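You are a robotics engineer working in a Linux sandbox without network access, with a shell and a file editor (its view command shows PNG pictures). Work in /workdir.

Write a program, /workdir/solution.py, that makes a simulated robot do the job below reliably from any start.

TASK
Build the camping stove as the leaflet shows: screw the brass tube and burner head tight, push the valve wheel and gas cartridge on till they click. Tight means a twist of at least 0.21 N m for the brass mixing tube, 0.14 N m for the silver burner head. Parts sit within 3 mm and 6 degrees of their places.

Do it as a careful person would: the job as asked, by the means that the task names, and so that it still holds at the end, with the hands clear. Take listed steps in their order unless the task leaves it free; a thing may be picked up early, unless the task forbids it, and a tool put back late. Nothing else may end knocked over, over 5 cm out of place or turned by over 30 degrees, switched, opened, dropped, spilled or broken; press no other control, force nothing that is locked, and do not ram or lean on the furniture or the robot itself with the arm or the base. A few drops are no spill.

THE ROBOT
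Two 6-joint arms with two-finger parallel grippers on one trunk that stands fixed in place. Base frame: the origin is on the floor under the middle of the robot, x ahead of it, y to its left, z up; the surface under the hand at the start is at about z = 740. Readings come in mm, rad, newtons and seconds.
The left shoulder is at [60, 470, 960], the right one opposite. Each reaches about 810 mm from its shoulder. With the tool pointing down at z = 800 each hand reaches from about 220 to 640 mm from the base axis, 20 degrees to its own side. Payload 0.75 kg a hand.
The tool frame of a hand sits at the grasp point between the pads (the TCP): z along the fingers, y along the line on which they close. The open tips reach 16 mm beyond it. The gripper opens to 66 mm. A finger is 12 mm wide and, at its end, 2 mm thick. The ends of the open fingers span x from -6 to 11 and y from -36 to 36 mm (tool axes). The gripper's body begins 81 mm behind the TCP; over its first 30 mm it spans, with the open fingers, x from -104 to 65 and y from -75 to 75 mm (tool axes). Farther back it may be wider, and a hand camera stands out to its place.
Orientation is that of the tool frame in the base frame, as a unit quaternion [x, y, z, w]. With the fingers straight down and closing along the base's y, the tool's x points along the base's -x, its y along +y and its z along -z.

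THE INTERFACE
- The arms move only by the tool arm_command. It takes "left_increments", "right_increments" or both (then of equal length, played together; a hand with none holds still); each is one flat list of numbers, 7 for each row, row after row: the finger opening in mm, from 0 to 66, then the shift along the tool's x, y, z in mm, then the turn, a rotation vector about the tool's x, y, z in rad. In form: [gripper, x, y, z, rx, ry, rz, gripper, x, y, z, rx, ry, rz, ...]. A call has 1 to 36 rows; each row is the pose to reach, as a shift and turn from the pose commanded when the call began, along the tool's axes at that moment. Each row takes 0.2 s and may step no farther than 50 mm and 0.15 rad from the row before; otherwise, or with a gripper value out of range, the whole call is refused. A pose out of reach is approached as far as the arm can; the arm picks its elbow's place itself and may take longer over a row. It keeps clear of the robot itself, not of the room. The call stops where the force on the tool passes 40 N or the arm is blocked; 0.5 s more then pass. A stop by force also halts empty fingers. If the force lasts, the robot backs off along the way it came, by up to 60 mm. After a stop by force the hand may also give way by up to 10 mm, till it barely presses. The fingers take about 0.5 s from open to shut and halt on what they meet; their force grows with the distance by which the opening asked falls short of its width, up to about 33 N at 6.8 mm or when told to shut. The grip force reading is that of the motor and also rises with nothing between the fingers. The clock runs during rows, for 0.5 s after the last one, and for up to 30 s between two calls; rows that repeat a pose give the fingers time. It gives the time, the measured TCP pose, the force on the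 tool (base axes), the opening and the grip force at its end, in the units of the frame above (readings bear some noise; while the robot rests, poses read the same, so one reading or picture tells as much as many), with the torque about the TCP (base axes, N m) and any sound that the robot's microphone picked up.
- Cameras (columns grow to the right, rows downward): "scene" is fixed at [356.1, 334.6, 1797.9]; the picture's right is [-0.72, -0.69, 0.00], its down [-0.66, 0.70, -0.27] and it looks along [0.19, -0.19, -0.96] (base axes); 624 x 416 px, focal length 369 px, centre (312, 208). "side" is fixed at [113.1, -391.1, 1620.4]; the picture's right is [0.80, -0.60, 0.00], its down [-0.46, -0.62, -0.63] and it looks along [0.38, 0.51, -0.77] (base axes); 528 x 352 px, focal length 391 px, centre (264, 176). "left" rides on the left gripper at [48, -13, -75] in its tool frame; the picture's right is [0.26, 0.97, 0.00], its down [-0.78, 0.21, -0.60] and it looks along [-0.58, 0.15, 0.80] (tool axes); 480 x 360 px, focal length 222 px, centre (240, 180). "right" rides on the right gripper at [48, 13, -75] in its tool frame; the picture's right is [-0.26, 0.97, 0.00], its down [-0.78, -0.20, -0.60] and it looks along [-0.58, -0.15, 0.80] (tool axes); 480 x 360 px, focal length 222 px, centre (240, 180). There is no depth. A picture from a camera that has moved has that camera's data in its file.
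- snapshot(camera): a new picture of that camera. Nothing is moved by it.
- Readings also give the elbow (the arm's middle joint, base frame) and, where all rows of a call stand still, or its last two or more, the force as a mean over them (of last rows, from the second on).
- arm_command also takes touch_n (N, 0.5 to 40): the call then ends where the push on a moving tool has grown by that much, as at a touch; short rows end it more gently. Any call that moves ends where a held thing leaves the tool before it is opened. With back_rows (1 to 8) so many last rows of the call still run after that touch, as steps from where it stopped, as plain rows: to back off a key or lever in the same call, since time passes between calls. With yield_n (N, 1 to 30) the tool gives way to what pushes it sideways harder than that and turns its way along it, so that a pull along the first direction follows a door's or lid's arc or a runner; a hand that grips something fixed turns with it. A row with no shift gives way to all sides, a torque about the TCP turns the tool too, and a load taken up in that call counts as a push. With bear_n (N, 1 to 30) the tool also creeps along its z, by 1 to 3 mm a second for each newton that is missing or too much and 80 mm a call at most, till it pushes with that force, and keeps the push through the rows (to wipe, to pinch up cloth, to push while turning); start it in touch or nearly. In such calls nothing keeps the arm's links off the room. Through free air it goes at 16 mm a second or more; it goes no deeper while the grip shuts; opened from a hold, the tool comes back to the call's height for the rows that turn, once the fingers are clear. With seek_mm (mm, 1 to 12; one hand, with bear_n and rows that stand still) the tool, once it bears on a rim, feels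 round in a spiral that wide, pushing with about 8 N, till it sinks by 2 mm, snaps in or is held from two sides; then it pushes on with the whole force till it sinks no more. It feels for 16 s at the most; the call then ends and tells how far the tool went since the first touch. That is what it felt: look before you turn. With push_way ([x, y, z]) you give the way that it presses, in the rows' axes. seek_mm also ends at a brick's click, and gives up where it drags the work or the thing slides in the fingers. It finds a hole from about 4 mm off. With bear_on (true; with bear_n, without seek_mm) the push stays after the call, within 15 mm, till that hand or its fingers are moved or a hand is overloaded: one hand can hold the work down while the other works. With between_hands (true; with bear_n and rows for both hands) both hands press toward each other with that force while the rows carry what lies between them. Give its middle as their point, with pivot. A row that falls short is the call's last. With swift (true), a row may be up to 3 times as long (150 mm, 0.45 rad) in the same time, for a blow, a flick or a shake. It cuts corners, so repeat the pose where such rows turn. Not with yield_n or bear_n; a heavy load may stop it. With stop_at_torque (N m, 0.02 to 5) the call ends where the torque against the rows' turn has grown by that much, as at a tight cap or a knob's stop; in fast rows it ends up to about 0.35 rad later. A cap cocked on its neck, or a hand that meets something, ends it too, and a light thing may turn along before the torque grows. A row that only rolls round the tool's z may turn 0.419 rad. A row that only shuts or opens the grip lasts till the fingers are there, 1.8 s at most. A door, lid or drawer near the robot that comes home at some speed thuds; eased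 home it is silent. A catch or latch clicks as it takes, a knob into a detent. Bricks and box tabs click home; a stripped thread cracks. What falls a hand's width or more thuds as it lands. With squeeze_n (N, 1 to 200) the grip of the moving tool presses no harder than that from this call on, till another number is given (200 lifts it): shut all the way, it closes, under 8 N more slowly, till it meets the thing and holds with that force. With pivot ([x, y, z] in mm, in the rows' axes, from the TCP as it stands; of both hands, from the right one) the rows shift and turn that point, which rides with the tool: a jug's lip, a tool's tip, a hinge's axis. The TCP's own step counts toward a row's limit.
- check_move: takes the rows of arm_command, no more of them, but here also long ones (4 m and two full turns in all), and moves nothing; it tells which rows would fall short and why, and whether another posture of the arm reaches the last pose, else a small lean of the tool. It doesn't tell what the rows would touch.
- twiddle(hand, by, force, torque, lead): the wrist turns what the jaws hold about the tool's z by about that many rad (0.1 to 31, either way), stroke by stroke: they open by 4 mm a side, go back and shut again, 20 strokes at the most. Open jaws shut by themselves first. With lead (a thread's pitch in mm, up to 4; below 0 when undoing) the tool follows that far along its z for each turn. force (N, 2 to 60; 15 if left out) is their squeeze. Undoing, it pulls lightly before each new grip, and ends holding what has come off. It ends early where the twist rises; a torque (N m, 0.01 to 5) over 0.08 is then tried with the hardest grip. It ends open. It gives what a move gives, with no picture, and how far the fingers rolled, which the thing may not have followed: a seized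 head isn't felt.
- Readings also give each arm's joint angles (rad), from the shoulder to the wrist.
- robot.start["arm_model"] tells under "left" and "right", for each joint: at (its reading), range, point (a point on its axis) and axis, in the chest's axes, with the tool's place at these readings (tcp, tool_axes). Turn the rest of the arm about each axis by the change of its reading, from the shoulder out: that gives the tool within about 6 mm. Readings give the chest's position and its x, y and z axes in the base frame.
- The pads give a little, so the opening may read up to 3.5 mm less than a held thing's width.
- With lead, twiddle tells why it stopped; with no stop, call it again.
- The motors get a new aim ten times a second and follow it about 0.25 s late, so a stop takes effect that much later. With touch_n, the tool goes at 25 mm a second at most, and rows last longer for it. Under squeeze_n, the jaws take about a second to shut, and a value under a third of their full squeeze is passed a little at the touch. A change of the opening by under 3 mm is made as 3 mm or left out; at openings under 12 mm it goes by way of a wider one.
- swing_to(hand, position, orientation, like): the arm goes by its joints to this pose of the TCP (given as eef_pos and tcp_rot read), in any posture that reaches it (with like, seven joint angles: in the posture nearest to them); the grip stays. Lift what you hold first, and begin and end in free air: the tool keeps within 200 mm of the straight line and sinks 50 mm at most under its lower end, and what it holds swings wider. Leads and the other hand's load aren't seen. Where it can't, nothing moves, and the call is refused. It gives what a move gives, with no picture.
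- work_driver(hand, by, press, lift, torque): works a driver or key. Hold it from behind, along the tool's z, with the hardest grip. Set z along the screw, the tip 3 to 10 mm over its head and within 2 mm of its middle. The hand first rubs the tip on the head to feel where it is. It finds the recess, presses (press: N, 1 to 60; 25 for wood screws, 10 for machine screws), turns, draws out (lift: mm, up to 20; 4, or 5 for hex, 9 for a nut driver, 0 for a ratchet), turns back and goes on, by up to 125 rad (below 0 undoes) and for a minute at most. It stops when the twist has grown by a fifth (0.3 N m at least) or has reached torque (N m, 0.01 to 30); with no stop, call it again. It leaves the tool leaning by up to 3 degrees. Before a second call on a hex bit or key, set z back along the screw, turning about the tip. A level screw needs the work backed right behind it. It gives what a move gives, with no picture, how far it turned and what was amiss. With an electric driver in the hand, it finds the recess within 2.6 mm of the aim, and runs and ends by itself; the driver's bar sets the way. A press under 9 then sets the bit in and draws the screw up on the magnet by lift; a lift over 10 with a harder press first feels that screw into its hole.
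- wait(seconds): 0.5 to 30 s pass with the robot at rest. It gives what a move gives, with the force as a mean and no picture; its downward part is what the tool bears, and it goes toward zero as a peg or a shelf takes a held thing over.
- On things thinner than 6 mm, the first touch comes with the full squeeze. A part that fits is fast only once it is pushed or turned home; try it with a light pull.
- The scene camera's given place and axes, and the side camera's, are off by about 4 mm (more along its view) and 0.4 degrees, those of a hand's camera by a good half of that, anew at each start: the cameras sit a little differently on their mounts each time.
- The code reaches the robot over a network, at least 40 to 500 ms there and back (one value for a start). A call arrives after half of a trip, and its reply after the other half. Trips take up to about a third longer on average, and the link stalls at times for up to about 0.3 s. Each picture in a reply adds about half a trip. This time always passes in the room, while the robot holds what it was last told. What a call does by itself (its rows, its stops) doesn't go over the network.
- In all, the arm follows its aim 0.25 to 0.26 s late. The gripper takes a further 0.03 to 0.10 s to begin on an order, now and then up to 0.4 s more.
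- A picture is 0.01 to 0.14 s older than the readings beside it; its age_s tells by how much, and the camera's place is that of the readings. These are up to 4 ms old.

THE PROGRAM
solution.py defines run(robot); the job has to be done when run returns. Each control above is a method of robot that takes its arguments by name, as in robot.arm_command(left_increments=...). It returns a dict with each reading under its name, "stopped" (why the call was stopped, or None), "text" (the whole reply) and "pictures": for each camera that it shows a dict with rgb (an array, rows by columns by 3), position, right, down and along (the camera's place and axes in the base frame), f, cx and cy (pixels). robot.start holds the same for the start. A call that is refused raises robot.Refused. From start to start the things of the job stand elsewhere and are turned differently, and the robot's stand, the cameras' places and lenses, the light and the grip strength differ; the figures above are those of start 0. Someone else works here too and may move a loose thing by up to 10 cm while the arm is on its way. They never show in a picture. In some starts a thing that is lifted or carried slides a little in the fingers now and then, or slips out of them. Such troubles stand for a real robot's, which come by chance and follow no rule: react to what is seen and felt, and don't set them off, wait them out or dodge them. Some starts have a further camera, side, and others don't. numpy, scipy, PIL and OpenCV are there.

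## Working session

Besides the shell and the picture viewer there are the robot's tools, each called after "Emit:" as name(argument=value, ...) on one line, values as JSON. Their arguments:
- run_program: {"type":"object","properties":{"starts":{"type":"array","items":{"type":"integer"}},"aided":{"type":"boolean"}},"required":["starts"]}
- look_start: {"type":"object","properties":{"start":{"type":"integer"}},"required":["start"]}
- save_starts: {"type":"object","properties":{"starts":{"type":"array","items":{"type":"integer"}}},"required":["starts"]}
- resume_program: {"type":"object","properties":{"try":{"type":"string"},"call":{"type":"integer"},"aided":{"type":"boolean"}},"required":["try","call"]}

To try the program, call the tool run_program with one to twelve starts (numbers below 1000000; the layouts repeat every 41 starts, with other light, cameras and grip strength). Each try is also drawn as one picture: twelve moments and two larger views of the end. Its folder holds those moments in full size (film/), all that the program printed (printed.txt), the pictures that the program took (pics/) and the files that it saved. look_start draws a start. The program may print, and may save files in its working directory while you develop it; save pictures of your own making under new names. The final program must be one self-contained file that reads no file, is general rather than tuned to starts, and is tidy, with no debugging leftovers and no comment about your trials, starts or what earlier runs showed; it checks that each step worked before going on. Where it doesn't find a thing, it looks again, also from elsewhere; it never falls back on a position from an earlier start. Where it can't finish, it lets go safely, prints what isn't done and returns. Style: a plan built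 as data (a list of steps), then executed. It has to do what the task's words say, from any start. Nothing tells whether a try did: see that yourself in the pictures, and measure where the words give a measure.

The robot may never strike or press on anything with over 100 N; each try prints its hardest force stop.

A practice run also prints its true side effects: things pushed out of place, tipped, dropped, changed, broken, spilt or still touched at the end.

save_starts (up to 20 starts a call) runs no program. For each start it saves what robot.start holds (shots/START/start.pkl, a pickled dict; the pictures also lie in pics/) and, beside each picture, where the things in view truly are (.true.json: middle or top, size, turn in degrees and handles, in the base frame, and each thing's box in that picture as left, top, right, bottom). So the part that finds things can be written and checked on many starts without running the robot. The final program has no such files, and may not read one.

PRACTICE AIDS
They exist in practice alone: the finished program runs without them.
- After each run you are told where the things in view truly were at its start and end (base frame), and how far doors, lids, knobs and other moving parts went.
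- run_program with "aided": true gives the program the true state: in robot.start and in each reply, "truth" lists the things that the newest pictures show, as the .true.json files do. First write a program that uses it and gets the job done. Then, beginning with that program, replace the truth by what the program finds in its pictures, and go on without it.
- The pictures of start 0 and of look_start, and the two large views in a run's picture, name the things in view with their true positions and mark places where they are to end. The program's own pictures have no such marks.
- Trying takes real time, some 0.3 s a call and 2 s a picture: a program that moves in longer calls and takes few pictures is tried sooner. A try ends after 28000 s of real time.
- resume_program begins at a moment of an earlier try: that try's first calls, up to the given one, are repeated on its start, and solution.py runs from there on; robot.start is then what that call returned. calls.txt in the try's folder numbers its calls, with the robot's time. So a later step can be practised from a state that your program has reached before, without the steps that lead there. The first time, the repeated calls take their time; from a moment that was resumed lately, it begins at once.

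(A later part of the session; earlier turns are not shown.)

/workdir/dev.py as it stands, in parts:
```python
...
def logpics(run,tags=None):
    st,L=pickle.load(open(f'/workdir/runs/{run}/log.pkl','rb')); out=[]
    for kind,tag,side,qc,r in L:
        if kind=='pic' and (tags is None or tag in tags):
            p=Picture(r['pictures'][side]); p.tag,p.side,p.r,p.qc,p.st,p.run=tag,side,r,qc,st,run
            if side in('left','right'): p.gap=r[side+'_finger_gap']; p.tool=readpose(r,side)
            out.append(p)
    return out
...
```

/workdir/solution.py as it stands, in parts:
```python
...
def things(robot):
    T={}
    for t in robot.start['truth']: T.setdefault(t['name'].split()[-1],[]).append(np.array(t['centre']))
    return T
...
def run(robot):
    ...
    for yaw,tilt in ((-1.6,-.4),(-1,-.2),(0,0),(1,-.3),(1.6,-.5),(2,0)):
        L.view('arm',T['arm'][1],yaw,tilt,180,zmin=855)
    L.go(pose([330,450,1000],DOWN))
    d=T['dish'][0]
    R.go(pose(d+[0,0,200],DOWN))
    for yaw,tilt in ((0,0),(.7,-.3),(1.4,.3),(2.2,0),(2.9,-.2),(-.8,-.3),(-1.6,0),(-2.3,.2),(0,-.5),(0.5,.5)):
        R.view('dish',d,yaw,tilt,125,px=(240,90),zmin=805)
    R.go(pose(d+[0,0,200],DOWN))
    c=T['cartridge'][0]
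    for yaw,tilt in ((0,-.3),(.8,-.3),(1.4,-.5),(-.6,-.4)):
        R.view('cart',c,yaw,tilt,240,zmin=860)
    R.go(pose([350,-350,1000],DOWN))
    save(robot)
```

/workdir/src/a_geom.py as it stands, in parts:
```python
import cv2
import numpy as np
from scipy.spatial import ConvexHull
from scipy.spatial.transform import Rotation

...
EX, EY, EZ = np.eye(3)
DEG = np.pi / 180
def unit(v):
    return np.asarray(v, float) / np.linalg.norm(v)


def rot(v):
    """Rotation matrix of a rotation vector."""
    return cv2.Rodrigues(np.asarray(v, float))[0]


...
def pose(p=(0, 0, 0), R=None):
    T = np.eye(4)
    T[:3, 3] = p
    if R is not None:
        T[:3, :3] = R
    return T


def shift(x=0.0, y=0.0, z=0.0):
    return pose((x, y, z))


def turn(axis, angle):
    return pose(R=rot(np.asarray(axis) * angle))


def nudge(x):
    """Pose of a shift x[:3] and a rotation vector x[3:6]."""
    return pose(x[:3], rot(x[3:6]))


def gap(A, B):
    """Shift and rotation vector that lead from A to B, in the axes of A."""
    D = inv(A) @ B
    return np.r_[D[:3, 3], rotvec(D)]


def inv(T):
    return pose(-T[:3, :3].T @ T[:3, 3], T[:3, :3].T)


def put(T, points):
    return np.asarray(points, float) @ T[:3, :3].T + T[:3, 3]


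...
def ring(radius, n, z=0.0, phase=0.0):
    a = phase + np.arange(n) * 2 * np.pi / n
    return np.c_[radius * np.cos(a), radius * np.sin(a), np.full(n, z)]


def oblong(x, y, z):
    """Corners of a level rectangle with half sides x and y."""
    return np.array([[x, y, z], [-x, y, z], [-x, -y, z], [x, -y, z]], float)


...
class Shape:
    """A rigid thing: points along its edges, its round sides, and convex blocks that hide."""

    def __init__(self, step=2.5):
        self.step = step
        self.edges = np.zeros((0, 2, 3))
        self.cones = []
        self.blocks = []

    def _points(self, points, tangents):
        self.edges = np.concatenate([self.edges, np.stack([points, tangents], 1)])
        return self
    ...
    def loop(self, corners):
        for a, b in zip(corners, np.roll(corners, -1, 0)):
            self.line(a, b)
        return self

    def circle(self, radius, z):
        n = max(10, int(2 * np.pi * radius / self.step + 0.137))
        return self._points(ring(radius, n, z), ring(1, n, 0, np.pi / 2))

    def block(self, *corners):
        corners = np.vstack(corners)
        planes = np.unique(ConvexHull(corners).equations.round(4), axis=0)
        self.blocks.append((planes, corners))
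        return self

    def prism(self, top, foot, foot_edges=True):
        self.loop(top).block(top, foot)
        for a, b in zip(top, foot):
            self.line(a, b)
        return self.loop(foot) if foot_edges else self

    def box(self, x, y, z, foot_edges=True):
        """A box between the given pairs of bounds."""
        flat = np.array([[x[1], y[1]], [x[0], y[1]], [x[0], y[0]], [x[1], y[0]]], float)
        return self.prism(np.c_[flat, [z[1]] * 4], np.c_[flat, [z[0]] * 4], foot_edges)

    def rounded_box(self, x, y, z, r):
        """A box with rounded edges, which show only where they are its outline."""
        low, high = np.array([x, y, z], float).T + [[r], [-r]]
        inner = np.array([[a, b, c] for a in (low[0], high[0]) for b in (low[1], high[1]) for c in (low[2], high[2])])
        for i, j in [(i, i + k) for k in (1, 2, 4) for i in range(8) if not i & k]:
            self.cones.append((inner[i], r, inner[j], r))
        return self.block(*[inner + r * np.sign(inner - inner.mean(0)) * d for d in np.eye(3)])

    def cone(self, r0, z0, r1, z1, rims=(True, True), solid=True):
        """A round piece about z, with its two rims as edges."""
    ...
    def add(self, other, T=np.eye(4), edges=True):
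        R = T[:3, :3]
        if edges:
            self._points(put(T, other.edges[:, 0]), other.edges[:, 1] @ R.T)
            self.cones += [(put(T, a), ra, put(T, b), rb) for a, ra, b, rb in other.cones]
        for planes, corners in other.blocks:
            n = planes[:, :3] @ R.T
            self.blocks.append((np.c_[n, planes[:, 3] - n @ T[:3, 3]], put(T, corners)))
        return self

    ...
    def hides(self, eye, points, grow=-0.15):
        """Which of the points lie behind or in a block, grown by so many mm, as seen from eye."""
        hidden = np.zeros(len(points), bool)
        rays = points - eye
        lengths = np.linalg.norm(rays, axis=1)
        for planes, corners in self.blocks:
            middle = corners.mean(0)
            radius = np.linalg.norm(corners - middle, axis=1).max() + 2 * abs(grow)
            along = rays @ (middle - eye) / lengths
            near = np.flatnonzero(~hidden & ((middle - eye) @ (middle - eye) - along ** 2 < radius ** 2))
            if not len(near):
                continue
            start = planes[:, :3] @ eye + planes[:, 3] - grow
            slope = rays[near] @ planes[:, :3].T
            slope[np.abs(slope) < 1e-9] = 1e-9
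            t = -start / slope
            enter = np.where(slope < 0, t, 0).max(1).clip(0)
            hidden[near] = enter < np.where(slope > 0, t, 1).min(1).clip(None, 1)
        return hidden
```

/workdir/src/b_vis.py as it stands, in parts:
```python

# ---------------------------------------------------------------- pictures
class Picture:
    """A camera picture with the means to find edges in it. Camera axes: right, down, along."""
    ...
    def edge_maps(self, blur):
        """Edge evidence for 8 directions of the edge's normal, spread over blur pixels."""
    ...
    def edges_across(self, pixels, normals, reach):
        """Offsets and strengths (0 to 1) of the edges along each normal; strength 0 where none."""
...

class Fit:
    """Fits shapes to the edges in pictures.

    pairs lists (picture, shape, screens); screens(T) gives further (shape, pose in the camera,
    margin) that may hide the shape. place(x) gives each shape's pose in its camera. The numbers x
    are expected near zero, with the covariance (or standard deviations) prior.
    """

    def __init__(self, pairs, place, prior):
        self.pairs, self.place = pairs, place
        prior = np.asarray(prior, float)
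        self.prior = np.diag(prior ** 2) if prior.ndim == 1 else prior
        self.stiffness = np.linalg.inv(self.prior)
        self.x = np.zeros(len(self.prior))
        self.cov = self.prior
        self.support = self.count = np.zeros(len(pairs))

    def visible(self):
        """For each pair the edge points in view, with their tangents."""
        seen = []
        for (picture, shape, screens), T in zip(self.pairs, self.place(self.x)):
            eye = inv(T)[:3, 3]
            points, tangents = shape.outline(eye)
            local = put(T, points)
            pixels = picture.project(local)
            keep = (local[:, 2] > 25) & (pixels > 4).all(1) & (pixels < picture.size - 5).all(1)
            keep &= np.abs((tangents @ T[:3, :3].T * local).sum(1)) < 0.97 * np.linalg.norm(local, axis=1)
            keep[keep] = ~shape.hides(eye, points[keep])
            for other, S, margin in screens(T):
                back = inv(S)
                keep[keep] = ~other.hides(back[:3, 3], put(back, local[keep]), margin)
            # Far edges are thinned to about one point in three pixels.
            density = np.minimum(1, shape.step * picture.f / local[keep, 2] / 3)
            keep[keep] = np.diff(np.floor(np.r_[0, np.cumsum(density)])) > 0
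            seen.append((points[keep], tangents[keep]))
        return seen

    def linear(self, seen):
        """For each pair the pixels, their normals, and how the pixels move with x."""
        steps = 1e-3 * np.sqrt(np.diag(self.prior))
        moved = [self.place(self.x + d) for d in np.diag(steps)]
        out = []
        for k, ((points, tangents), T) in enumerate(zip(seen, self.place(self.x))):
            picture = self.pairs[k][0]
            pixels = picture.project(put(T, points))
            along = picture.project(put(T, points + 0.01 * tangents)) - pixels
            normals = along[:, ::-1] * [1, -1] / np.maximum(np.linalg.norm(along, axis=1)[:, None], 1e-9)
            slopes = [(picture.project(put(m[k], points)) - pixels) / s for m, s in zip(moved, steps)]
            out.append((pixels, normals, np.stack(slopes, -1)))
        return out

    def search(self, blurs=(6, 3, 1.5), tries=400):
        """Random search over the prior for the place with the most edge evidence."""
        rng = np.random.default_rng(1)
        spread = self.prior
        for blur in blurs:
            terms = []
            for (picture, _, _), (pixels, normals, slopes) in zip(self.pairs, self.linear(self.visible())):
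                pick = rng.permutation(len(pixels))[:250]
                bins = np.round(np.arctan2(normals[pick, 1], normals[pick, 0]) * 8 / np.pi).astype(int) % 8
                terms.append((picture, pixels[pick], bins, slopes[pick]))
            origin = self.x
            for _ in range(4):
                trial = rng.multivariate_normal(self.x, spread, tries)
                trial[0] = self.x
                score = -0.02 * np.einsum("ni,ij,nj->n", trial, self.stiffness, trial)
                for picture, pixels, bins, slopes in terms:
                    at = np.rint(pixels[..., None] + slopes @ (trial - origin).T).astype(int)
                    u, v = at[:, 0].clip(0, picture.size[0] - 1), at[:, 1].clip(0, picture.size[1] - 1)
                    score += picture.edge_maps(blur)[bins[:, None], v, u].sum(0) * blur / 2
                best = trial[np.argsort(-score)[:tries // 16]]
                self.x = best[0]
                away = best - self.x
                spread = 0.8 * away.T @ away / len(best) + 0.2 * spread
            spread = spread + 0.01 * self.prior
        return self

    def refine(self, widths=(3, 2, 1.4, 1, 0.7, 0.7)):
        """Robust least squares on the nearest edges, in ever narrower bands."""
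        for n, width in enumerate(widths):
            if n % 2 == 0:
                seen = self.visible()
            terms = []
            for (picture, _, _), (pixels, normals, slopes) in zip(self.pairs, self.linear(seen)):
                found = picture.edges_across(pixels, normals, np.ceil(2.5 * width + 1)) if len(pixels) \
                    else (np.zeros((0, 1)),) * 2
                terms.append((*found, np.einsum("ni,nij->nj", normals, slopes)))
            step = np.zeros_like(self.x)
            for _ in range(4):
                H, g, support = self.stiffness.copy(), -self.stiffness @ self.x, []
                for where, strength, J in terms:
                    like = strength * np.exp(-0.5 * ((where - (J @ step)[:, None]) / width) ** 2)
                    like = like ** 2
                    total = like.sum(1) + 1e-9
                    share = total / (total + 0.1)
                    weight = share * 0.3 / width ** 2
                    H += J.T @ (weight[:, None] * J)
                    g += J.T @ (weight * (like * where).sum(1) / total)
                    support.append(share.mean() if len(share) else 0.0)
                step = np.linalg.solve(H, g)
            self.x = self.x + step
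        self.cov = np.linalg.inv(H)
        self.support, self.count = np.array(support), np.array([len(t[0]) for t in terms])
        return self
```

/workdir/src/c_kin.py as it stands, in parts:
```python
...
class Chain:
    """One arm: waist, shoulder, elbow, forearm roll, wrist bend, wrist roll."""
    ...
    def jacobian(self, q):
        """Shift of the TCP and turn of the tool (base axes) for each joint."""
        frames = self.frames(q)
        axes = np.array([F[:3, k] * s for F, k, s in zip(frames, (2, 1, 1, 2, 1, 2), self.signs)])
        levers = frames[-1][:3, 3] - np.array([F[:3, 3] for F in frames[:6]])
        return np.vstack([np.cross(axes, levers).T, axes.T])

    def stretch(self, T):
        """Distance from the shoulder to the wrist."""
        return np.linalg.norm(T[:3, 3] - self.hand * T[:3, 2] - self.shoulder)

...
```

```bash
cd /workdir && mkdir -p old && cp src/*.py old/ && python - <<'E'
import re
s=open('src/a_geom.py').read()
s=s.replace("import cv2\nimport numpy as np\n","import cv2\nimport numpy as np\nfrom scipy.linalg import block_diag\n")
s=s.replace('''    """A rigid thing: points along its edges, its round sides, and convex blocks that hide."""
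''','''    """A rigid form: edges and round sides that show, and convex blocks that hide and collide."""
''')
s=s.replace('''        self.blocks = []

''','''        self.blocks = []
        self.skin = np.zeros((0, 3))

''',1)
s=s.replace('''        planes = np.unique(ConvexHull(corners).equations.round(4), axis=0)
        self.blocks.append((planes, corners))
        return self
''','''        hull = ConvexHull(corners)
        middle = corners.mean(0)
        radius = np.linalg.norm(corners - middle, axis=1).max()
        self.blocks.append((np.unique(hull.equations.round(4), axis=0), middle, radius))
        skin, step = [self.skin, corners], max(3.0, radius / 10)
        for face, (ends, others) in enumerate(zip(hull.simplices, hull.neighbors)):
            for k, other in enumerate(others):
                if other > face and hull.equations[face, :3] @ hull.equations[other, :3] < 0.9999:
                    a, b = corners[np.delete(ends, k)]
                    skin.append(np.linspace(a, b, int(np.linalg.norm(b - a) / step) + 2)[1:-1])
        self.skin = np.vstack(skin)
        return self
''')
s=s.replace('''        for planes, corners in other.blocks:
            n = planes[:, :3] @ R.T
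            self.blocks.append((np.c_[n, planes[:, 3] - n @ T[:3, 3]], put(T, corners)))
''','''        for planes, middle, radius in other.blocks:
            n = planes[:, :3] @ R.T
            self.blocks.append((np.c_[n, planes[:, 3] - n @ T[:3, 3]], put(T, middle), radius))
        self.skin = np.vstack([self.skin, put(T, other.skin)])
''')
s=s.replace('''        for planes, corners in self.blocks:
            middle = corners.mean(0)
            radius = np.linalg.norm(corners - middle, axis=1).max() + 2 * abs(grow)
            along''','''        for planes, middle, radius in self.blocks:
            radius += 2 * abs(grow)
            along''')
s=s.rstrip()+'''

    def distance(self, points, limit):
        """How far the nearest of the points is from the blocks, up to limit; negative inside."""
        for planes, middle, radius in self.blocks:
            near = points[((points - middle) ** 2).sum(1) < (radius + max(limit, 0)) ** 2]
            if len(near):
                limit = min(limit, (near @ planes[:, :3].T + planes[:, 3]).max(1).min())
        return limit

    @cached_property
    def ball(self):
        """Middle and radius of a sphere round the blocks."""
        middle = (self.skin.min(0) + self.skin.max(0)) / 2
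        return middle, np.linalg.norm(self.skin - middle, axis=1).max()


def apart(a, A, b, B, limit):
    """The distance between the shapes a and b in the poses A and B, up to limit."""
    if np.linalg.norm(put(A, a.ball[0]) - put(B, b.ball[0])) > a.ball[1] + b.ball[1] + limit:
        return limit
    for one, other, T in ((a, b, inv(B) @ A), (b, a, inv(A) @ B)):
        points = put(T, one.skin)
        points = points[((points - other.ball[0]) ** 2).sum(1) < (other.ball[1] + max(limit, 0)) ** 2]
        if len(points):
            limit = other.distance(points, limit)
    return limit
'''
s=s.replace("import cv2\n","from functools import cached_property, lru_cache\n\nimport cv2\n",1)
open('src/a_geom.py','w').write(s)

s=open('src/b_vis.py').read()
s=s[:s.index('class Fit:')]+'''class Fit:
    """Fits a shape to the edges in a picture.

    The shape's pose in the camera is T @ nudge(x), where x is expected near zero with the
    covariance prior. screens lists what may hide it, as (shape, pose in the camera, margin).
    """

    def __init__(self, picture, shape, T, prior, screens=()):
        self.picture, self.shape, self.start, self.screens = picture, shape, T, screens
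        self.prior = self.cov = prior
        self.stiffness = np.linalg.inv(prior)
        self.x = np.zeros(6)
        self.support, self.count = 0.0, 0

    @property
    def T(self):
        return self.start @ nudge(self.x)

    @property
    def surprise(self):
        """How many standard deviations the result lies from what was expected."""
        return np.sqrt(self.x @ self.stiffness @ self.x)

    def visible(self):
        """The edge points in view, with their tangents."""
        picture, T = self.picture, self.T
        eye = inv(T)[:3, 3]
        points, tangents = self.shape.outline(eye)
        local = put(T, points)
        pixels = picture.project(local)
        keep = (local[:, 2] > 25) & (pixels > 4).all(1) & (pixels < picture.size - 5).all(1)
        keep &= np.abs((tangents @ T[:3, :3].T * local).sum(1)) < 0.97 * np.linalg.norm(local, axis=1)
        # Far edges are thinned to about one point in two pixels.
        density = np.minimum(1, self.shape.step * picture.f / local[keep, 2] / 2)
        keep[keep] = np.diff(np.floor(np.r_[0, np.cumsum(density)])) > 0
        keep[keep] = ~self.shape.hides(eye, points[keep])
        for other, S, margin in self.screens:
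            back = inv(S)
            keep[keep] = ~other.hides(back[:3, 3], put(back, local[keep]), margin)
        self.count = int(keep.sum())
        return points[keep], tangents[keep]

    def linear(self, points, tangents):
        """The points' pixels, the normals of their edges, and how the pixels move with x."""
        project, T = self.picture.project, self.T
        pixels = project(put(T, points))
        along = project(put(T, points + 0.01 * tangents)) - pixels
        normals = along[:, ::-1] * [1, -1] / np.maximum(np.linalg.norm(along, axis=1)[:, None], 1e-9)
        slopes = [project(put(self.start @ nudge(self.x + d), points)) - pixels for d in 1e-5 * np.eye(6)]
        return pixels, normals, np.stack(slopes, -1) / 1e-5

    def search(self, tries=600):
        """Random search over the prior, from coarse to fine, for the most edge evidence."""
        rng = np.random.default_rng(1)
        spread, size = self.prior, self.picture.size
        for blur in (10, 6, 3, 1.5):
            pixels, normals, slopes = self.linear(*self.visible())
            if self.count < 8:
                break
            if np.median(np.einsum("nij,jk,nik->n", slopes, self.prior, slopes)) < (0.7 * blur) ** 2:
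                continue
            pick = rng.permutation(len(pixels))[:300]
            bins = np.round(np.arctan2(normals[pick, 1], normals[pick, 0]) * 8 / np.pi).astype(int) % 8
            origin = self.x
            for _ in range(4):
                trial = rng.multivariate_normal(self.x, spread, tries, method="eigh")
                trial[0] = self.x
                at = np.rint(pixels[pick, :, None] + slopes[pick] @ (trial - origin).T).astype(int)
                u, v = at[:, 0].clip(0, size[0] - 1), at[:, 1].clip(0, size[1] - 1)
                score = self.picture.edge_maps(blur)[bins[:, None], v, u].sum(0) * blur / 2
                score -= 0.02 * np.einsum("ni,ij,nj->n", trial, self.stiffness, trial)
                best = trial[np.argsort(-score)[:tries // 16]]
                self.x = best[0]
                away = best - self.x
                spread = 0.8 * away.T @ away / len(best) + 0.2 * spread
            spread = spread + 0.01 * self.prior
        return self

    def refine(self, widths=(2, 1.4, 1, 0.7, 0.7)):
        """Robust least squares on the nearest edges, in ever narrower bands."""
        for n, width in enumerate(widths):
            if n % 2 == 0:
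                seen = self.visible()
            if self.count < 8:
                self.x, self.cov, self.support = np.zeros(6), self.prior, 0.0
                break
            pixels, normals, slopes = self.linear(*seen)
            where, strength = self.picture.edges_across(pixels, normals, np.ceil(2.5 * width + 1))
            J, step = np.einsum("ni,nij->nj", normals, slopes), np.zeros(6)
            for _ in range(4):
                like = (strength * np.exp(-0.5 * ((where - (J @ step)[:, None]) / width) ** 2)) ** 2
                total = like.sum(1) + 1e-9
                share = total / (total + 0.1)
                weight = share * 0.3 / width ** 2
                self.cov = np.linalg.inv(self.stiffness + J.T @ (weight[:, None] * J))
                step = self.cov @ (J.T @ (weight * (like * where).sum(1) / total) - self.stiffness @ self.x)
            self.x = self.x + step
            self.support = share.mean()
        return self
'''
open('src/b_vis.py','w').write(s)

s=open('src/c_kin.py').read()
s=s.replace('''    def stretch(self, T):''','''    def torques(self, q):
        """The torques of the arm's own weight on shoulder and elbow (N m)."""
        frames = self.frames(q)
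        reach = np.array([(put(frames[k], (0, 0, z)) - self.shoulder) @ frames[0][:3, 0]
                          for k, z in ((1, 150), (2, 100), (5, 70), (2, 0))])
        return 0.0095 * np.array([reach[:3].sum(), reach[1:3].sum() - 2 * reach[3]])

    def stretch(self, T):''')
open('src/c_kin.py','w').write(s)
E
cat > src/d_things.py <<'E'


# ---------------------------------------------------------------- the things (mm)
# The board's frame has its origin on the board under the stove's boss; the racks lie toward +y.
def spun(*profile, rims=None, step=1.5):
    """A round shape from (radius, height) pairs; rims tells which of them show as edges."""
    shape = Shape(step)
    rims = rims or [1] * len(profile)
    for k, ((r0, z0), (r1, z1)) in enumerate(zip(profile, profile[1:])):
        if z1 > z0:
            shape.cone(r0, z0, r1, z1, (False, False))
    for (r, z), shown in zip(profile, rims):
        if shown:
            shape.circle(r, z)
    return shape


def plate(outline, half, pieces):
    """A flat part in the x-z plane, made of convex pieces of its outline."""
    shape = Shape(2.0)
    front, back = (np.insert(np.array(outline, float), 1, y, axis=1) for y in (half, -half))
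    for piece in pieces:
        shape.block(front[piece], back[piece])
    for a, b in zip(front, back):
        shape.line(a, b)
    return shape.loop(front).loop(back)


def socket(T, half, mouth, floor):
    """A socket of the dish, whose mouth has the pose T."""
    top = put(T, oblong(*half, 0))
    foot = top - np.outer((top[:, 2] - floor) / T[2, 2], T[:3, 2])
    return Shape(2.0).prism(top, foot).loop(put(T, oblong(*mouth, 0)))


PETAL_RACKS = [shift(50, 125 + 40 * k) for k in range(6)]
ARM_RACKS = [shift(-95, 190 + 50 * k) for k in range(3)]
PETAL_MOUTHS = [turn(EZ, (30 + 60 * k) * DEG) @ shift(53.45, 0, 13.9) @ turn(EY, 17 * DEG) @ turn(EZ, np.pi / 2)
                for k in range(6)]
ARM_MOUTHS = [turn(EZ, 120 * k * DEG) @ shift(39.6, 0, 14.55) for k in range(3)]


def board_shape():
    shape = Shape(2.5).add(Shape(6).box((-165, 165), (-500, 380), (-15, 0), False))
    shape.loop(oblong(66.7, 66.7, 12.45)).loop(oblong(66.7, 66.7, 0)).loop(oblong(56.5, 56.5, 12.45))
    wall = Shape().block(*[oblong(66.7, 5.1, z) + [0, 61.6, 0] for z in (0, 12.45)])
    for k in range(4):
        shape.add(wall, turn(EZ, k * np.pi / 2))
    for racks, x, y, z in ((PETAL_RACKS, 14.56, 6.44, 10.36), (ARM_RACKS, 13.66, 7.0, 11.3)):
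        for T in racks:
            shape.add(Shape().box((-x, x), (-y, y), (0, z)), T)
    return shape


def body_shape():
    shape = Shape(2.5).rounded_box((-54, 54), (-54, 54), (0, 38.44), 3.85)
    shape.prism(ring(19.26, 3, 49.2, np.pi / 2), ring(19.26, 3, 38.44, np.pi / 2))
    shape.add(spun((3.67, 49.2), (3.67, 62.7)))
    shape.rounded_box((-13.7, 13.7), (-70, -51), (17.5, 37.1), 1.2)
    shape.rounded_box((-16.8, 16.8), (-107.7, -67.4), (15.6, 52.4), 1.2)
    shape.add(spun((2.9, 52.4), (2.9, 62.5)), shift(y=-94.1))
    return shape.add(spun((22.2, 107.7), (22.2, 120.9), step=2.5), shift(z=33.3) @ turn(EX, np.pi / 2))


def dish_shape():
    """+x points to a corner of the three-cornered hole."""
    shape = spun((64, 0), (64, 3.53), (27.07, 3.53), (27.07, 12), step=2.0).loop(ring(22.7, 3, 12))
    for T in ARM_MOUTHS:
        shape.add(socket(T, (11.9, 4.88), (9.9, 2.87), 3.53))
    for T in PETAL_MOUTHS:
        shape.add(socket(T, (12.45, 4.38), (10.54, 2.33), 3.53))
    return shape


def petal_shape():
    half = [(9, 0), (9, 11.94), (19.93, 11.94), (29.52, 39.8), (21.93, 53.58), (14.65, 58.08)]
    return plate(half + [(-x, z) for x, z in half[::-1]], 1.0, [[0, 1, 10, 11], list(range(2, 10))])


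def pot_arm_shape():
    """+x points to the long end."""
    outline = [(-7.93, 0), (7.93, 0), (7.93, 54.6), (33.9, 60.5), (33.9, 68.4), (-12.9, 68.4),
               (-12.9, 54.6), (-7.93, 54.6)]
    return plate(outline, 1.5, [[0, 1, 2, 7], [2, 3, 4, 5, 6]])


def cartridge_shape():
    """z leads from the bottom to the nose."""
    return spun((32.5, 0), (32.5, 158), (27, 169), (15, 176), (16.5, 176), (16.5, 185),
                rims=[1, 1, 0, 0, 1, 1], step=3.0)


BOARD, BODY, DISH = board_shape(), body_shape(), dish_shape()
PETAL, POT_ARM, CARTRIDGE = petal_shape(), pot_arm_shape(), cartridge_shape()
TUBE = spun((16, 0), (16, 2.5), (10, 2.5), (10, 27), (6, 27), (6, 35))
HEAD = spun((21, 0), (21, 9), (12, 14), rims=[1, 1, 0])
WHEEL = spun((12.5, 0), (12.5, 14.5), (10.5, 17))
TABLE = Shape().block(*[oblong(500, 900, z) for z in (-15, -60)])
LEAFLET = Shape().block(*[oblong(60, 260, z) + [260, 0, 0] for z in (-15, 260)])


@lru_cache(None)
def hand_shape(opening):
    """Fingers and gripper body in the tool's frame."""
    shape = Shape()
    tip = [(x, y, 17.5) for x in (-2.5, 9) for y in (0, 2.5)]
    root = [(-26, 5, -60), (26, 4, -42), (-24, 24, -60), (24, 20, -42), (26, 24, -70), (-24, 5, -80)]
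    for side in (1, -1):
        shape.block((np.array(tip + root) + [0, opening / 2, 0]) * [1, side, 1])
        shape.block([(x, side * (y + opening / 2), z) for x in (-24, 30) for y in (4, 24) for z in (-46, -85)])
    return shape.block([(x, y, z) for x in (-104, 65) for y in (-75, 75) for z in (-81, -170)])
E
cat > src/e_arm.py <<'E'


# ---------------------------------------------------------------- one arm
class Arm:
    """An arm that learns how its readings err and how far its joints lag behind their commands.

    error holds the joints' offsets (6), their give under the arm's weight (2), the shift of the
    board (3), the camera's seat (6), and what is left in the present posture (6).
    """

    LASTING = np.r_[[0.015, 0.02, 0.02, 0.03, 0.035, 0.03], 0.002, 0.004, 6, 6, 4, 1.3, 1.0, 2.5, [0.003] * 3]
    PASSING = np.r_[[0.35] * 3, [0.002] * 3]
    BANDS = np.array([2.7, 14, 6, 3, 5, 3.5]) * 1e-3

    def __init__(self, robot, side):
        self.robot, self.side, self.reply = robot, side, robot.start
        self.chain = Chain(robot.start, side)
        self.aim = self.q = self.read()
        self.mount = inv(self.chain.tool(self.q)) @ Picture(robot.start["pictures"][side]).given
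        self.board = np.eye(4)
        self.opening = 66.0
        self.held = None
        self.forget()
        self.lag = np.c_[np.zeros(6), self.BANDS]
        self.lag_cov = np.array([np.diag([0.004, 0.3 * band]) ** 2 for band in self.BANDS])
        self.way = np.zeros(6)

    def forget(self):
        self.error = np.zeros(23)
        self.cov = np.diag(np.r_[self.LASTING, self.PASSING] ** 2)

    def reading(self, name):
        return np.array(self.reply[f"{self.side}_{name}"])

    def read(self):
        """The joint angles, refined by the more finely given position."""
        q = self.reading("joint angles")[Chain.USED]
        J, miss = self.chain.jacobian(q)[:3], self.reading("eef_pos") - self.chain.tool(q)[:3, 3]
        return q + J.T @ np.linalg.solve(J @ J.T + 1e4 * np.eye(3), miss)

    # Where the hand truly is, in the board's frame.
    def offsets(self, q, error):
        return error[:6] + np.r_[0, error[6:8] * self.chain.torques(q), 0, 0, 0]

    def tool(self, q=None, error=None):
        q, error = self.q if q is None else q, self.error if error is None else error
        T = self.chain.tool(q + self.offsets(q, error))
        return inv(self.board) @ shift(*error[8:11]) @ T @ nudge(error[17:])

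    def seat(self, error=None):
        return self.mount @ nudge((self.error if error is None else error)[11:17])

    def camera(self, error=None):
        return self.tool(error=error) @ self.seat(error)

    def solve(self, T, near=None):
        """The readings at which the tool has the pose T, or None where the arm can't take it."""
        goal = shift(*-self.error[8:11]) @ self.board @ T @ inv(nudge(self.error[17:]))
        if self.chain.stretch(goal) > 603:
            return None
        q = self.chain.solve(goal, near)
        q = q - self.offsets(q, self.error)
        inside = (q > self.chain.low + 0.04).all() and (q < self.chain.high - 0.04).all()
        return q if inside and abs(q[4]) > 0.12 else None

    def expect(self):
        """How the board, as the camera sees it, shifts with the errors."""
        here = self.camera()
        steps = 1e-5 * np.eye(23)
        return np.array([gap(inv(here), inv(self.camera(self.error + d))) for d in steps]).T / 1e-5

    def learn(self, fit, J):
        gain = self.cov @ J.T @ fit.stiffness
        self.error = self.error + gain @ fit.x
        self.cov = self.cov - gain @ (fit.prior - fit.cov) @ gain.T

    # Moving.
    def note(self, reply):
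        """Takes in new readings."""
        self.reply, before = reply, self.q
        self.q = self.read()
        keep = np.r_[np.ones(17), np.full(6, np.exp(-np.abs(self.q - before).sum()))]
        self.error = self.error * keep
        self.cov = self.cov * np.outer(keep, keep) + np.diag((1 - keep ** 2) * np.r_[self.LASTING, self.PASSING] ** 2)

    def send(self, aims, **options):
        """Commands these joint angles, one row each; tells why the robot stopped, if it did."""
        for first in range(0, len(aims), 20):
            part, origin = aims[first:first + 20], self.chain.tool(self.aim)
            rows = [float(v) for q in part for v in (self.opening, *gap(origin, self.chain.tool(q)))]
            self.note(self.robot.arm_command(**{f"{self.side}_increments": rows}, **options))
            self.aim = part[-1]
            if self.reply["stopped"]:
                self.aim, self.way = self.q, np.zeros(6)
                self.lag_cov[:, 0, 0] += 0.005 ** 2
                return self.reply["stopped"]
        return None

    def follow(self, path, pace=1.0, rest=1, free=True, **options):
        """Goes through these readings. Each joint's command leads by the lag that is expected."""
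        path = np.array([self.q, *path])
        poses = [self.chain.tool(q) for q in path]
        steps = np.array([gap(A, B) for A, B in zip(poses, poses[1:])])
        reach = np.abs(np.diff(path, axis=0))
        cost = np.maximum(np.linalg.norm(steps[:, :3], axis=1) / 30, np.linalg.norm(steps[:, 3:], axis=1) / 0.11)
        cost = np.maximum(cost, np.maximum(reach[:, :3].sum(1) / 0.07, reach[:, 3:].sum(1) / 0.13))
        clock = np.r_[0, np.cumsum(cost / pace)]
        ticks = [clock[-1]]
        for step in np.minimum(1, 0.2 * 1.6 ** np.minimum(np.arange(999), 9)):
            if ticks[0] - step <= 0:
                break
            ticks.insert(0, ticks[0] - step)
        aims, aim, at, moved = [], self.aim, self.q, np.zeros(6, bool)
        for t in ticks:
            q = np.array([np.interp(t, clock, column) for column in path.T])
            go = np.abs(q - at) > 0.0008
            go |= moved & ((q - at) * self.way > 0)
            self.way = np.where(go, np.sign(q - at), self.way)
            new = np.where(go, q + self.lag[:, 0] + self.way * self.lag[:, 1], aim)
            aims += self.between(aim, new)
            aim, at, moved = new, np.where(go, q, at), moved | go
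        travel = reach.sum(0)
        stopped = self.send(aims + [aim] * rest, **options)
        if free and not stopped:
            for j in np.flatnonzero(moved):
                h, P = np.array([1, self.way[j]]), self.lag_cov[j]
                P += np.diag([(0.006 * min(travel.sum(), 1)) ** 2 + 0.0007 ** 2, (0.05 * self.BANDS[j]) ** 2])
                gain = P @ h / (h @ P @ h + (0.0007 + 0.01 * min(travel[j], 0.1)) ** 2)
                self.lag[j] += gain * (aim[j] - self.q[j] - h @ self.lag[j])
                P -= np.outer(gain, h @ P)
        return stopped

    def between(self, a, b):
        """Rows from a to b that are short enough."""
        step = gap(self.chain.tool(a), self.chain.tool(b))
        n = int(max(np.linalg.norm(step[:3]) / 47, np.linalg.norm(step[3:]) / 0.14)) + 1
        return [a + (b - a) * (k + 1) / n for k in range(n)]

    def line(self, T, start=None):
        """The readings along a straight way of the tool to T, or None."""
        q = self.q if start is None else start
        A = self.tool(q)
        step = gap(A, T)
        n = int(max(np.linalg.norm(step[:3]) / 8, np.linalg.norm(step[3:]) / 0.05)) + 1
        path = []
        for k in range(n):
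            q = self.solve(A @ nudge(step * (k + 1) / n), q)
            if q is None:
                return None
            path.append(q)
        return path

    def grip(self, opening, **options):
        self.opening = float(opening)
        self.send([self.aim] * 3, **options)
E
cat > src/f_bench.py <<'E'


# ---------------------------------------------------------------- the bench
class Trouble(Exception):
    """Something went wrong that calls for another attempt."""


def spread(x, y, z, rx, ry, rz):
    """Covariance of a pose from its standard deviations (mm and degrees)."""
    return np.diag([x, y, z, rx * DEG, ry * DEG, rz * DEG]) ** 2


def carried(cov, T):
    """A pose covariance in the axes of a frame that has the pose T in the former one."""
    R, (x, y, z) = T[:3, :3], T[:3, 3]
    A = block_diag(R.T, R.T)
    A[:3, 3:] = -R.T @ np.array([[0, -z, y], [z, 0, -x], [-y, x, 0]])
    return A @ cov @ A.T


class Thing:
    """A thing with its pose on what bears it: the board, another thing, or a hand."""

    def __init__(self, name, shape, T, cov=None, landmark=False):
        self.name, self.shape, self.landmark = name, shape, landmark
        self.bearer, self.rest = None, T
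        self.cov = spread(0.1, 0.1, 0.1, 0.1, 0.1, 0.1) if cov is None else cov

    @property
    def T(self):
        if self.bearer is None:
            return self.rest
        return (self.bearer.tool() if isinstance(self.bearer, Arm) else self.bearer.T) @ self.rest

    def lay(self, bearer, cov, T=None):
        T = self.T if T is None else T
        self.bearer, self.rest, self.cov = bearer, np.eye(4), cov
        self.rest = inv(self.T) @ T


class Bench:
    """What is known of the things, and the means to look at them and to keep clear of them."""

    def __init__(self, robot):
        self.robot = robot
        self.arms = self.left, self.right = Arm(robot, "left"), Arm(robot, "right")
        self.things = {}
        self.add("table", TABLE, np.eye(4))
        self.add("leaflet", LEAFLET, np.eye(4))
        self.add("board", BOARD, np.eye(4), landmark=True)
        self.add("body", BODY, np.eye(4), landmark=True)
        self.add("cartridge", CARTRIDGE, shift(115, -326.5, 32.5) @ turn(EX, -np.pi / 2))
        for k, T in enumerate(PETAL_RACKS):
            self.add(f"petal {k + 1}", PETAL, T @ turn(EX, 2.16 * DEG), landmark=True)
        for k, T in enumerate(ARM_RACKS):
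            self.add(f"pot arm {k + 1}", POT_ARM, T @ turn(EX, 2.4 * DEG), landmark=True)

    def add(self, name, *args, **options):
        self.things[name] = Thing(name, *args, **options)

    def other(self, arm):
        return self.left if arm is self.right else self.right

    # Looking.
    def screens(self, arm, without):
        back = inv(arm.camera())
        screens = [(hand_shape(round(float(a.reading("finger_gap")))), back @ a.tool(), 2.0) for a in self.arms]
        for thing in self.things.values():
            if thing not in without and thing.shape not in (TABLE, LEAFLET):
                doubt = np.sqrt(np.trace(thing.cov[:3, :3]))
                screens.append((thing.shape, back @ thing.T, -0.15 if doubt < 1 else min(doubt, 4)))
        return screens

    def look(self, arm):
        """Takes a picture with the hand's camera and learns from the landmarks where the hand is."""
        picture = Picture(self.robot.snapshot(camera=arm.side)["pictures"][arm.side])
        landmarks = [thing for thing in self.things.values() if thing.landmark]
        shape = Shape(2.5)
        for thing in landmarks:
            shape.add(thing.shape, thing.T)
        J = arm.expect()
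        blur = carried(spread(0.1, 0.1, 0.2, 0.04, 0.04, 0.04), inv(arm.camera()))
        fit = Fit(picture, shape, inv(arm.camera()), J @ arm.cov @ J.T + blur, self.screens(arm, landmarks))
        fit.search(1200).refine()
        picture.located = fit.support > 0.5 and fit.count > 40 and fit.surprise < 6
        if picture.located:
            arm.learn(fit, J)
        TRACE("look", arm, fit)
        return picture

    def fit(self, arm, picture, thing, T=None, cov=None):
        """Fits a thing to the hand's picture, near where it is expected."""
        T, cov = thing.T if T is None else T, thing.cov if cov is None else cov
        fit = Fit(picture, thing.shape, inv(arm.camera()) @ T, cov, self.screens(arm, [thing]))
        return fit.search().refine()

    def measure(self, arm, picture, thing, doubt=0, least=0.55):
        """Corrects a thing's pose from the hand's picture; tells whether it was there."""
        fit = self.fit(arm, picture, thing, cov=thing.cov + doubt)
        TRACE(thing.name, arm, fit)
        if fit.support < least or fit.count < 15:
            return False
        thing.rest, thing.cov = thing.rest @ nudge(fit.x), fit.cov
        return True

    # Keeping clear.
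    def clearance(self, arm, q, opening=None, load=None, ignore=(), limit=30.0):
        """The least distance from the arm, and from a load (shape, pose in the tool), to other things."""
        T = arm.tool(q)
        bodies = [(hand_shape(round(arm.opening if opening is None else opening)), T)]
        if load:
            bodies.append((load[0], T @ load[1]))
        others = [(thing.shape, thing.T) for thing in self.things.values()
                  if thing not in ignore and thing.bearer is not arm]
        other = self.other(arm)
        if other not in ignore:
            others.append((hand_shape(round(other.opening)), other.tool()))
        frames = [inv(arm.board) @ F for F in arm.chain.frames(q)]
        links = np.vstack([np.linspace(frames[2][:3, 3], frames[4][:3, 3], 12), put(T, [[0, 0, -160]])])
        for shape, S in others:
            for body, B in bodies:
                limit = apart(body, B, shape, S, limit)
            limit = min(limit, shape.distance(put(inv(S), links), limit + 45) - 45)
        return limit

    def clear(self, arm, a, b, margin):
        """Whether the straight way between two postures keeps the margin, or gains it from its ends."""
        load = arm.held and (arm.held.shape, arm.held.rest)
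        length = np.abs(b - a) @ [650, 650, 500, 250, 250, 110]
        ends = [self.clearance(arm, q, load=load, limit=margin) for q in (a, b)]
        done = 0.0
        while done < length:
            wanted = min(margin, ends[0] - 2 + 0.05 * done, ends[1] - 2 + 0.05 * (length - done))
            room = self.clearance(arm, a + (b - a) * done / length, load=load, limit=margin + 60)
            if room < wanted:
                return False
            done += max(12, 1.5 * (room - wanted))
        return True

    def route(self, arm, goal, margin=20):
        """A way through free air to a posture: straight, or by way of raised postures."""
        lifts = [np.array([0, -k * share, k * (share - 1), 0, k, 0]) for k in (0.12, 0.3, 0.5) for share in (1, 1.6)]
        ways = [[]] + [[arm.q + lift, goal + lift] for lift in lifts]
        rng = np.random.default_rng(2)
        for _ in range(60):
            lift = lifts[rng.integers(6)] + rng.normal(0, [0.1, 0.15, 0.2, 0.2, 0.3, 0.2])
            ways.append([arm.q + lift, goal + lift])
        for way in ways:
            stops = [arm.q, *[q.clip(arm.chain.low + 0.1, arm.chain.high - 0.1) for q in way], goal]
            upright = all(q[4] > 0.12 and q[2] > 0.4 for q in way)
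            if upright and all(self.clear(arm, a, b, margin) for a, b in zip(stops, stops[1:])):
                return stops[1:]
        raise Trouble(f"no free way for the {arm.side} hand")

    def travel(self, arm, goal):
        stopped = arm.follow(self.route(arm, goal))
        if stopped:
            raise Trouble(f"the {arm.side} hand was stopped: {stopped}")

    def viewpoint(self, arm, point, heading, tilt, distance, row=100):
        """The posture in which the camera sees a point from that far, or None."""
        R = rot(EZ * heading) @ rot(EY * -tilt) @ np.diag([-1.0, 1.0, -1.0])
        offset = put(arm.seat(), unit([0, (row - 180) / 222, 1]) * distance)
        q = arm.solve(pose(np.asarray(point) - R @ offset, R))
        load = arm.held and (arm.held.shape, arm.held.rest)
        return q if q is not None and self.clearance(arm, q, load=load) > 15 else None
E
cat > src/x_dev.py <<'E'


import pickle, time
LOG=[]; VERB=[1]
np.set_printoptions(precision=2,suppress=True,linewidth=170)
def TRACE(tag,arm,fit):
    if VERB[0]: print(f'  {arm.side[0]} {tag} n{fit.count} sup{fit.support:.2f} z{fit.surprise:.1f}',np.r_[fit.x[:3],fit.x[3:]/DEG] if tag!='look' else (lambda g:np.r_[g[:3],g[3:]/DEG])(gap(inv(fit.start),inv(fit.T))))
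    p=fit.picture
    if not hasattr(p,'rec'):
        p.rec=dict(rgb=p.rgb,f=p.f,side=arm.side,fits=[],tag=TAG[0],q=arm.q,gap=float(arm.reading('finger_gap')),t=arm.reply['time_s'],truth=arm.reply.get('truth')); LOG.append(p.rec)
    B=BENCH[0]
    p.rec.update(cam=arm.camera(),tool=arm.tool(),otool=B.other(arm).tool(),ogap=float(B.other(arm).reading('finger_gap')),things={n:t.T for n,t in B.things.items()},error=arm.error)
    p.rec['fits'].append((tag,fit.T,fit.linear(*fit.visible())[0].astype(np.float32) if fit.count>0 else np.zeros((0,2)),fit.support))
TAG=['']; BENCH=[None]
def truthof(r):
    T={}
    for t in r['truth']: T.setdefault(t['name'].split()[-1],[]).append(t)
    return T
def aided(robot):
    B=Bench(robot); BENCH[0]=B
    T=truthof(robot.start); c=T['board'][0]['centre']; board=shift(c[0],c[1]+60,755); B.true=board
    for a in B.arms: a.board=board@shift(3,-2,1)
    for n,s in(('dish',DISH),('tube',TUBE),('head',HEAD),('wheel',WHEEL)):
        t=T[n][0]; B.add(n,s,inv(board)@shift(*t['centre'][:2],755)@turn(EZ,(t['yaw']+180)*DEG),spread(3,3,.3,.2,.2,3 if n=='dish' else .01))
    return B
def tell(B,*names):
    T=truthof(B.robot.snapshot(camera='scene'))
    for n in names:
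        for t in T.get(n,[]): print('   truth',n,np.array(t['centre'])-B.true[:3,3],'yaw',t['yaw'],'tilt',t['tilt'],np.array(t['foot_top_z'])-755)
def save(): pickle.dump(LOG,open('log.pkl','wb'))
def view(B,arm,tag,point,heading,tilt,dist,things=(),row=100):
    q=B.viewpoint(arm,point,heading,tilt,dist,row)
    if q is None: print('no view',tag,heading,tilt); return
    try: B.travel(arm,q)
    except Trouble as e: print(tag,e); return
    TAG[0]=tag; p=B.look(arm)
    for t in things: B.measure(arm,p,B.things[t],spread(1,1,.1,.1,.1,.01 if t!='dish' else 1))
    return p
DOWN=np.diag([-1.,1.,-1.])
def run(robot):
    try: main(robot)
    finally: save()
E
cat > src/e4.py <<'E'
def main(robot):
    B=aided(robot); L,R=B.arms
    P=lambda n:B.things[n].T[:3,3]
    B.travel(R,R.solve(pose([-100,-520,260],DOWN)))
    for h,t,d,pt in((-.6,.2,330,(0,80,0)),(.6,.1,300,(0,80,0)),(-1.6,.4,280,(0,0,20)),(-2.4,0,260,(0,0,20)),(1.5,.3,280,(0,160,20)),(0,.6,240,(0,0,20)),(-.6,0,190,(0,0,30))):
        view(B,L,'cal',pt,h,t,d)
    print('L err',L.error[:6]/DEG,L.error[6:8]/DEG,L.error[8:14]); print('sd',np.sqrt(np.diag(L.cov))[8:14])
    for h,t in((-.5,.2),(.8,.6),(-1.6,.7),(-2.8,.3)): view(B,L,'head',P('head')+[0,0,8],h,t,150,['head'])
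    for h,t in((-1.6,.8),(-1.2,.9),(-.8,.6)): view(B,L,'cart',(115,-160,32),h,t,190,['cartridge'])
    for h,t,pt in((0,.9,(230,0,100)),(-.7,.9,(230,0,100)),(.5,.7,(230,50,100))): view(B,L,'leaf',pt,h,t,350)
    B.travel(L,L.solve(pose([-100,300,260],DOWN)))
    for h,t,d,pt in((1.2,.6,360,(0,0,0)),(.5,.3,330,(0,-120,0)),(2,.4,300,(0,-60,0)),(1.5,0,300,(0,-100,0)),(0,.5,300,(40,-150,0)),(1.4,.9,220,(0,-60,30))):
        view(B,R,'cal',pt,h,t,d)
    print('R err',R.error[:6]/DEG,R.error[6:8]/DEG,R.error[8:14]); print('sd',np.sqrt(np.diag(R.cov))[8:14])
    for n in('tube','wheel'):
        for h,t in((.5,.1),(1.6,.8),(.2,.7),(2.6,.4)): view(B,R,n,P(n)+[0,0,12],h,t,140,[n])
    for h,t,pt in((0,.8,(115,-233,20)),(0,.2,(115,-233,20)),(1.4,.7,(115,-326,20)),(.8,.6,(115,-300,20)),(-.3,.9,(115,-160,20))): view(B,R,'cart',pt,h,t,210,['cartridge'])
    # gripper photos
    B.travel(R,R.solve(pose([-100,-520,260],DOWN)))
    W=lambda p:put(inv(B.true),p)
    for k in range(8):
        q=L.solve(pose(W([380,130,930]),rot(EZ*(k*np.pi/4-np.pi-.1))@DOWN))
        if q is None: print('no',k); continue
        if k==4: L.grip(0)
        B.travel(L,q)
        view(B,R,'grip',W([380,130,1000]),1.45,1.2,270,row=95)
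    L.grip(66)
    for T in (pose(W([380,130,930]),DOWN),pose(W([430,100,860]),rot(EY*-.4)@DOWN),pose(W([430,300,880]),rot(EX*.5)@DOWN)):
        B.travel(L,L.solve(T))
        for dz in (0,0,0,-20,0,-8,0,-3,0,10,0):
            T=shift(z=dz)@T; q=L.solve(T); L.follow(L.line(T)); print(dz,'dq',(L.q-q)*1e3,'dp',L.tool()[:3,3]-T[:3,3],'band',L.lag[:,1]*1e3)
E
cat > mk.sh <<'E'
#!/bin/bash
cd /workdir; cat src/a_geom.py src/b_vis.py src/c_kin.py src/d_things.py src/e_arm.py src/f_bench.py $(ls src/[g-h]_*.py 2>/dev/null) src/x_dev.py src/$1.py > solution.py; python -c "exec(open('solution.py').read())"
E
chmod +x mk.sh; time ./mk.sh e4
```

```text
real	0m0.521s
user	0m0.559s
sys	0m0.099s
```

Emit:
run_program(starts=[15], aided=true)

```text
start 15: the program ran to its end; ended at 394 s after 159 calls; force stops 0; side effects: none; picture: runs/006_start15/film.png
truly, at the start (base frame, mm): black slotted dish middle [431.0, -276.0, 763.0], turned -152.0 degrees; steel pot arm middle [324.0, 439.0, 789.0], turned 0.0 degrees; steel pot arm middle [324.0, 389.0, 789.0], turned 0.0 degrees; steel pot arm middle [324.0, 339.0, 789.0], turned 0.0 degrees; gold wind petal middle [458.0, 474.0, 784.0], turned 0.0 degrees; gold wind petal middle [458.0, 434.0, 784.0], turned 0.0 degrees; gold wind petal middle [458.0, 394.0, 784.0], turned 0.0 degrees; gold wind petal middle [458.0, 354.0, 784.0], turned 0.0 degrees; gold wind petal middle [458.0, 314.0, 784.0], turned 0.0 degrees; gold wind petal middle [458.0, 274.0, 784.0], turned 0.0 degrees; brass mixing tube middle [352.0, -150.0, 772.0], turned -23.0 degrees; silver burner head middle [319.0, 68.0, 762.0], turned 174.0 degrees; black valve wheel middle [431.0, -70.0, 763.0], turned 19.0 degrees;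 blue gas cartridge middle [523.0, -83.0, 787.0], turned -180.0 degrees; stove board middle [408.0, 90.0, 753.0], turned -90.0 degrees; orange stove body middle [408.0, 116.0, 786.0], turned -90.0 degrees
truly, at the end (base frame, mm): black slotted dish middle [431.0, -276.0, 763.0], turned -152.0 degrees; steel pot arm middle [324.0, 439.0, 789.0], turned 0.0 degrees; steel pot arm middle [324.0, 389.0, 789.0], turned 0.0 degrees; steel pot arm middle [324.0, 339.0, 789.0], turned 0.0 degrees; gold wind petal middle [458.0, 474.0, 784.0], turned 0.0 degrees; gold wind petal middle [458.0, 434.0, 784.0], turned 0.0 degrees; gold wind petal middle [458.0, 394.0, 784.0], turned 0.0 degrees; gold wind petal middle [458.0, 354.0, 784.0], turned 0.0 degrees; gold wind petal middle [458.0, 314.0, 784.0], turned 0.0 degrees; gold wind petal middle [458.0, 274.0, 784.0], turned 0.0 degrees; brass mixing tube middle [352.0, -150.0, 772.0], turned -23.0 degrees; silver burner head middle [319.0, 68.0, 762.0], turned 174.0 degrees; black valve wheel middle [431.0, -70.0, 763.0], turned 19.0 degrees; blue gas cartridge middle [523.0, -83.0, 787.0], turned -180.0 degrees; orange stove body middle [408.0, 116.0, 786.0], turned -90.0 degrees; stove board middle [408.0, 90.0, 753.0], turned -90.0 degrees
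54]
0 dq [-0.8   0.95 -4.36 -1.66  4.6   5.99] dp [0.71 0.26 0.79] band [ 2.42 11.9   6.68  1.35  2.92  2.44]
0 dq [ 0.8   1.42  5.1  -1.03 -8.44 -1.09] dp [-0.63 -0.35 -2.02] band [ 2.42 12.31  6.53  1.35  2.76  2.34]
0 dq [-0.35  0.84 -2.37  0.57  7.56 -1.09] dp [-0.13  0.93  0.02] band [ 2.39 12.59  5.81  1.31  0.71  2.53]
0 dq [-0.78  0.33 -0.67  0.43  1.21  0.91] dp [ 0.25  0.35 -0.03] band [ 2.39 12.7   5.96  1.31  0.94  2.45]
-20 dq [-2.63 -1.3  -1.93  0.21  5.11 -3.69] dp [1.06 1.28 1.1 ] band [ 2.39 13.2   6.13  1.33  1.25  2.56]
0 dq [-0.79  0.47 -0.01 -0.99 -0.51  3.31] dp [ 0.42  0.31 -0.18] band [ 2.5  13.02  6.13  1.33  1.21  2.44]
-8 dq [-0.27  0.15 -2.5   0.74  1.61 -2.65] dp [ 0.41 -0.29  0.59] band [ 2.5  12.98  6.35  1.37  1.3   2.53]
0 dq [-0.36  0.48 -2.11  0.78  1.77 -2.65] dp [ 0.31 -0.09  0.29] band [ 2.5  12.98  6.55  1.37  1.43  2.62]
-3 dq [-0.5  -0.42  0.23  0.49  1.87 -0.81] dp [-0.03  0.53  0.06] band [ 2.5  13.12  6.53  1.39  1.55  2.65]
0 dq [-0.49  0.2   0.45  0.54  1.81 -0.81] dp [-0.13  0.63 -0.33] band [ 2.5  13.12  6.53  1.39  1.68  2.68]
10 dq [-1.02  2.26  2.28 -3.97 -6.79 -0.05] dp [ 0.71  0.2  -1.47] band [ 2.5  14.1   7.27  2.04  3.64  2.66]
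0 dq [-0.45 -0.47 -1.75 -0.02 -0.95 -1.05] dp [ 0.64 -0.5   0.81] band [ 2.53 13.92  6.96  2.04  3.8   2.66]
0 dq [-1.32  2.35 -4.04  0.85  5.94  2.65] dp [0.12 0.47 0.22] band [ 2.52 13.75  6.01  2.15  2.86  2.37]
0 dq [ 3.09 -2.31  1.14 -3.9  -3.14 -0.35] dp [ 0.31 -0.94  0.76] band [ 2.3  12.73  5.72  1.86  2.12  2.3 ]
0 dq [-2.17 -0.07  0.62 -1.12 -1.63 -2.35] dp [ 0.6   0.88 -0.14] band [ 2.   12.75  5.87  2.04  2.45  2.3 ]
-20 dq [-2.26  0.8  -7.51  0.72  4.95 -2.23] dp [ 1.53 -0.01  1.48] band [ 2.2  12.57  7.08  2.11  3.04  2.53]
0 dq [0.2  1.16 0.17 0.3  0.62 1.77] dp [-0.31  0.07 -0.49] band [ 2.19 12.57  7.06  2.11  3.11  2.4 ]
-8 dq [ 1.23 -1.33  0.29 -0.26 -0.49 -3.51] dp [-0.07 -0.52  0.47] band [ 2.19 12.97  7.03  2.1   3.07  2.56]
0 dq [ 0.78  0.26  2.81 -0.59 -4.59  1.49] dp [-0.2  -0.22 -0.94] band [ 2.31 12.88  7.03  2.1   3.07  2.5 ]
-3 dq [0.54 2.99 1.08 0.05 3.06 2.4 ] dp [-1.11  0.58 -1.22] band [ 2.31 11.84  7.03  2.1   3.31  2.41]
0 dq [ 0.98 -0.13  0.9  -1.73 -7.55 -2.6 ] dp [ 0.9  -0.93 -0.52] band [ 2.31 11.78  7.29  2.1   2.77  1.8 ]
10 dq [-1.07 -0.37  2.05  1.01 -0.68 -1.27] dp [-0.38  0.57 -0.38] band [ 2.24 11.67  7.57  1.95  2.93  1.68]
0 dq [ 2.14 -0.59  0.01 -0.37 -0.56  3.73] dp [-0.2  -0.86  0.22] band [ 1.94 11.67  7.57  1.9   2.93  1.  ]
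```

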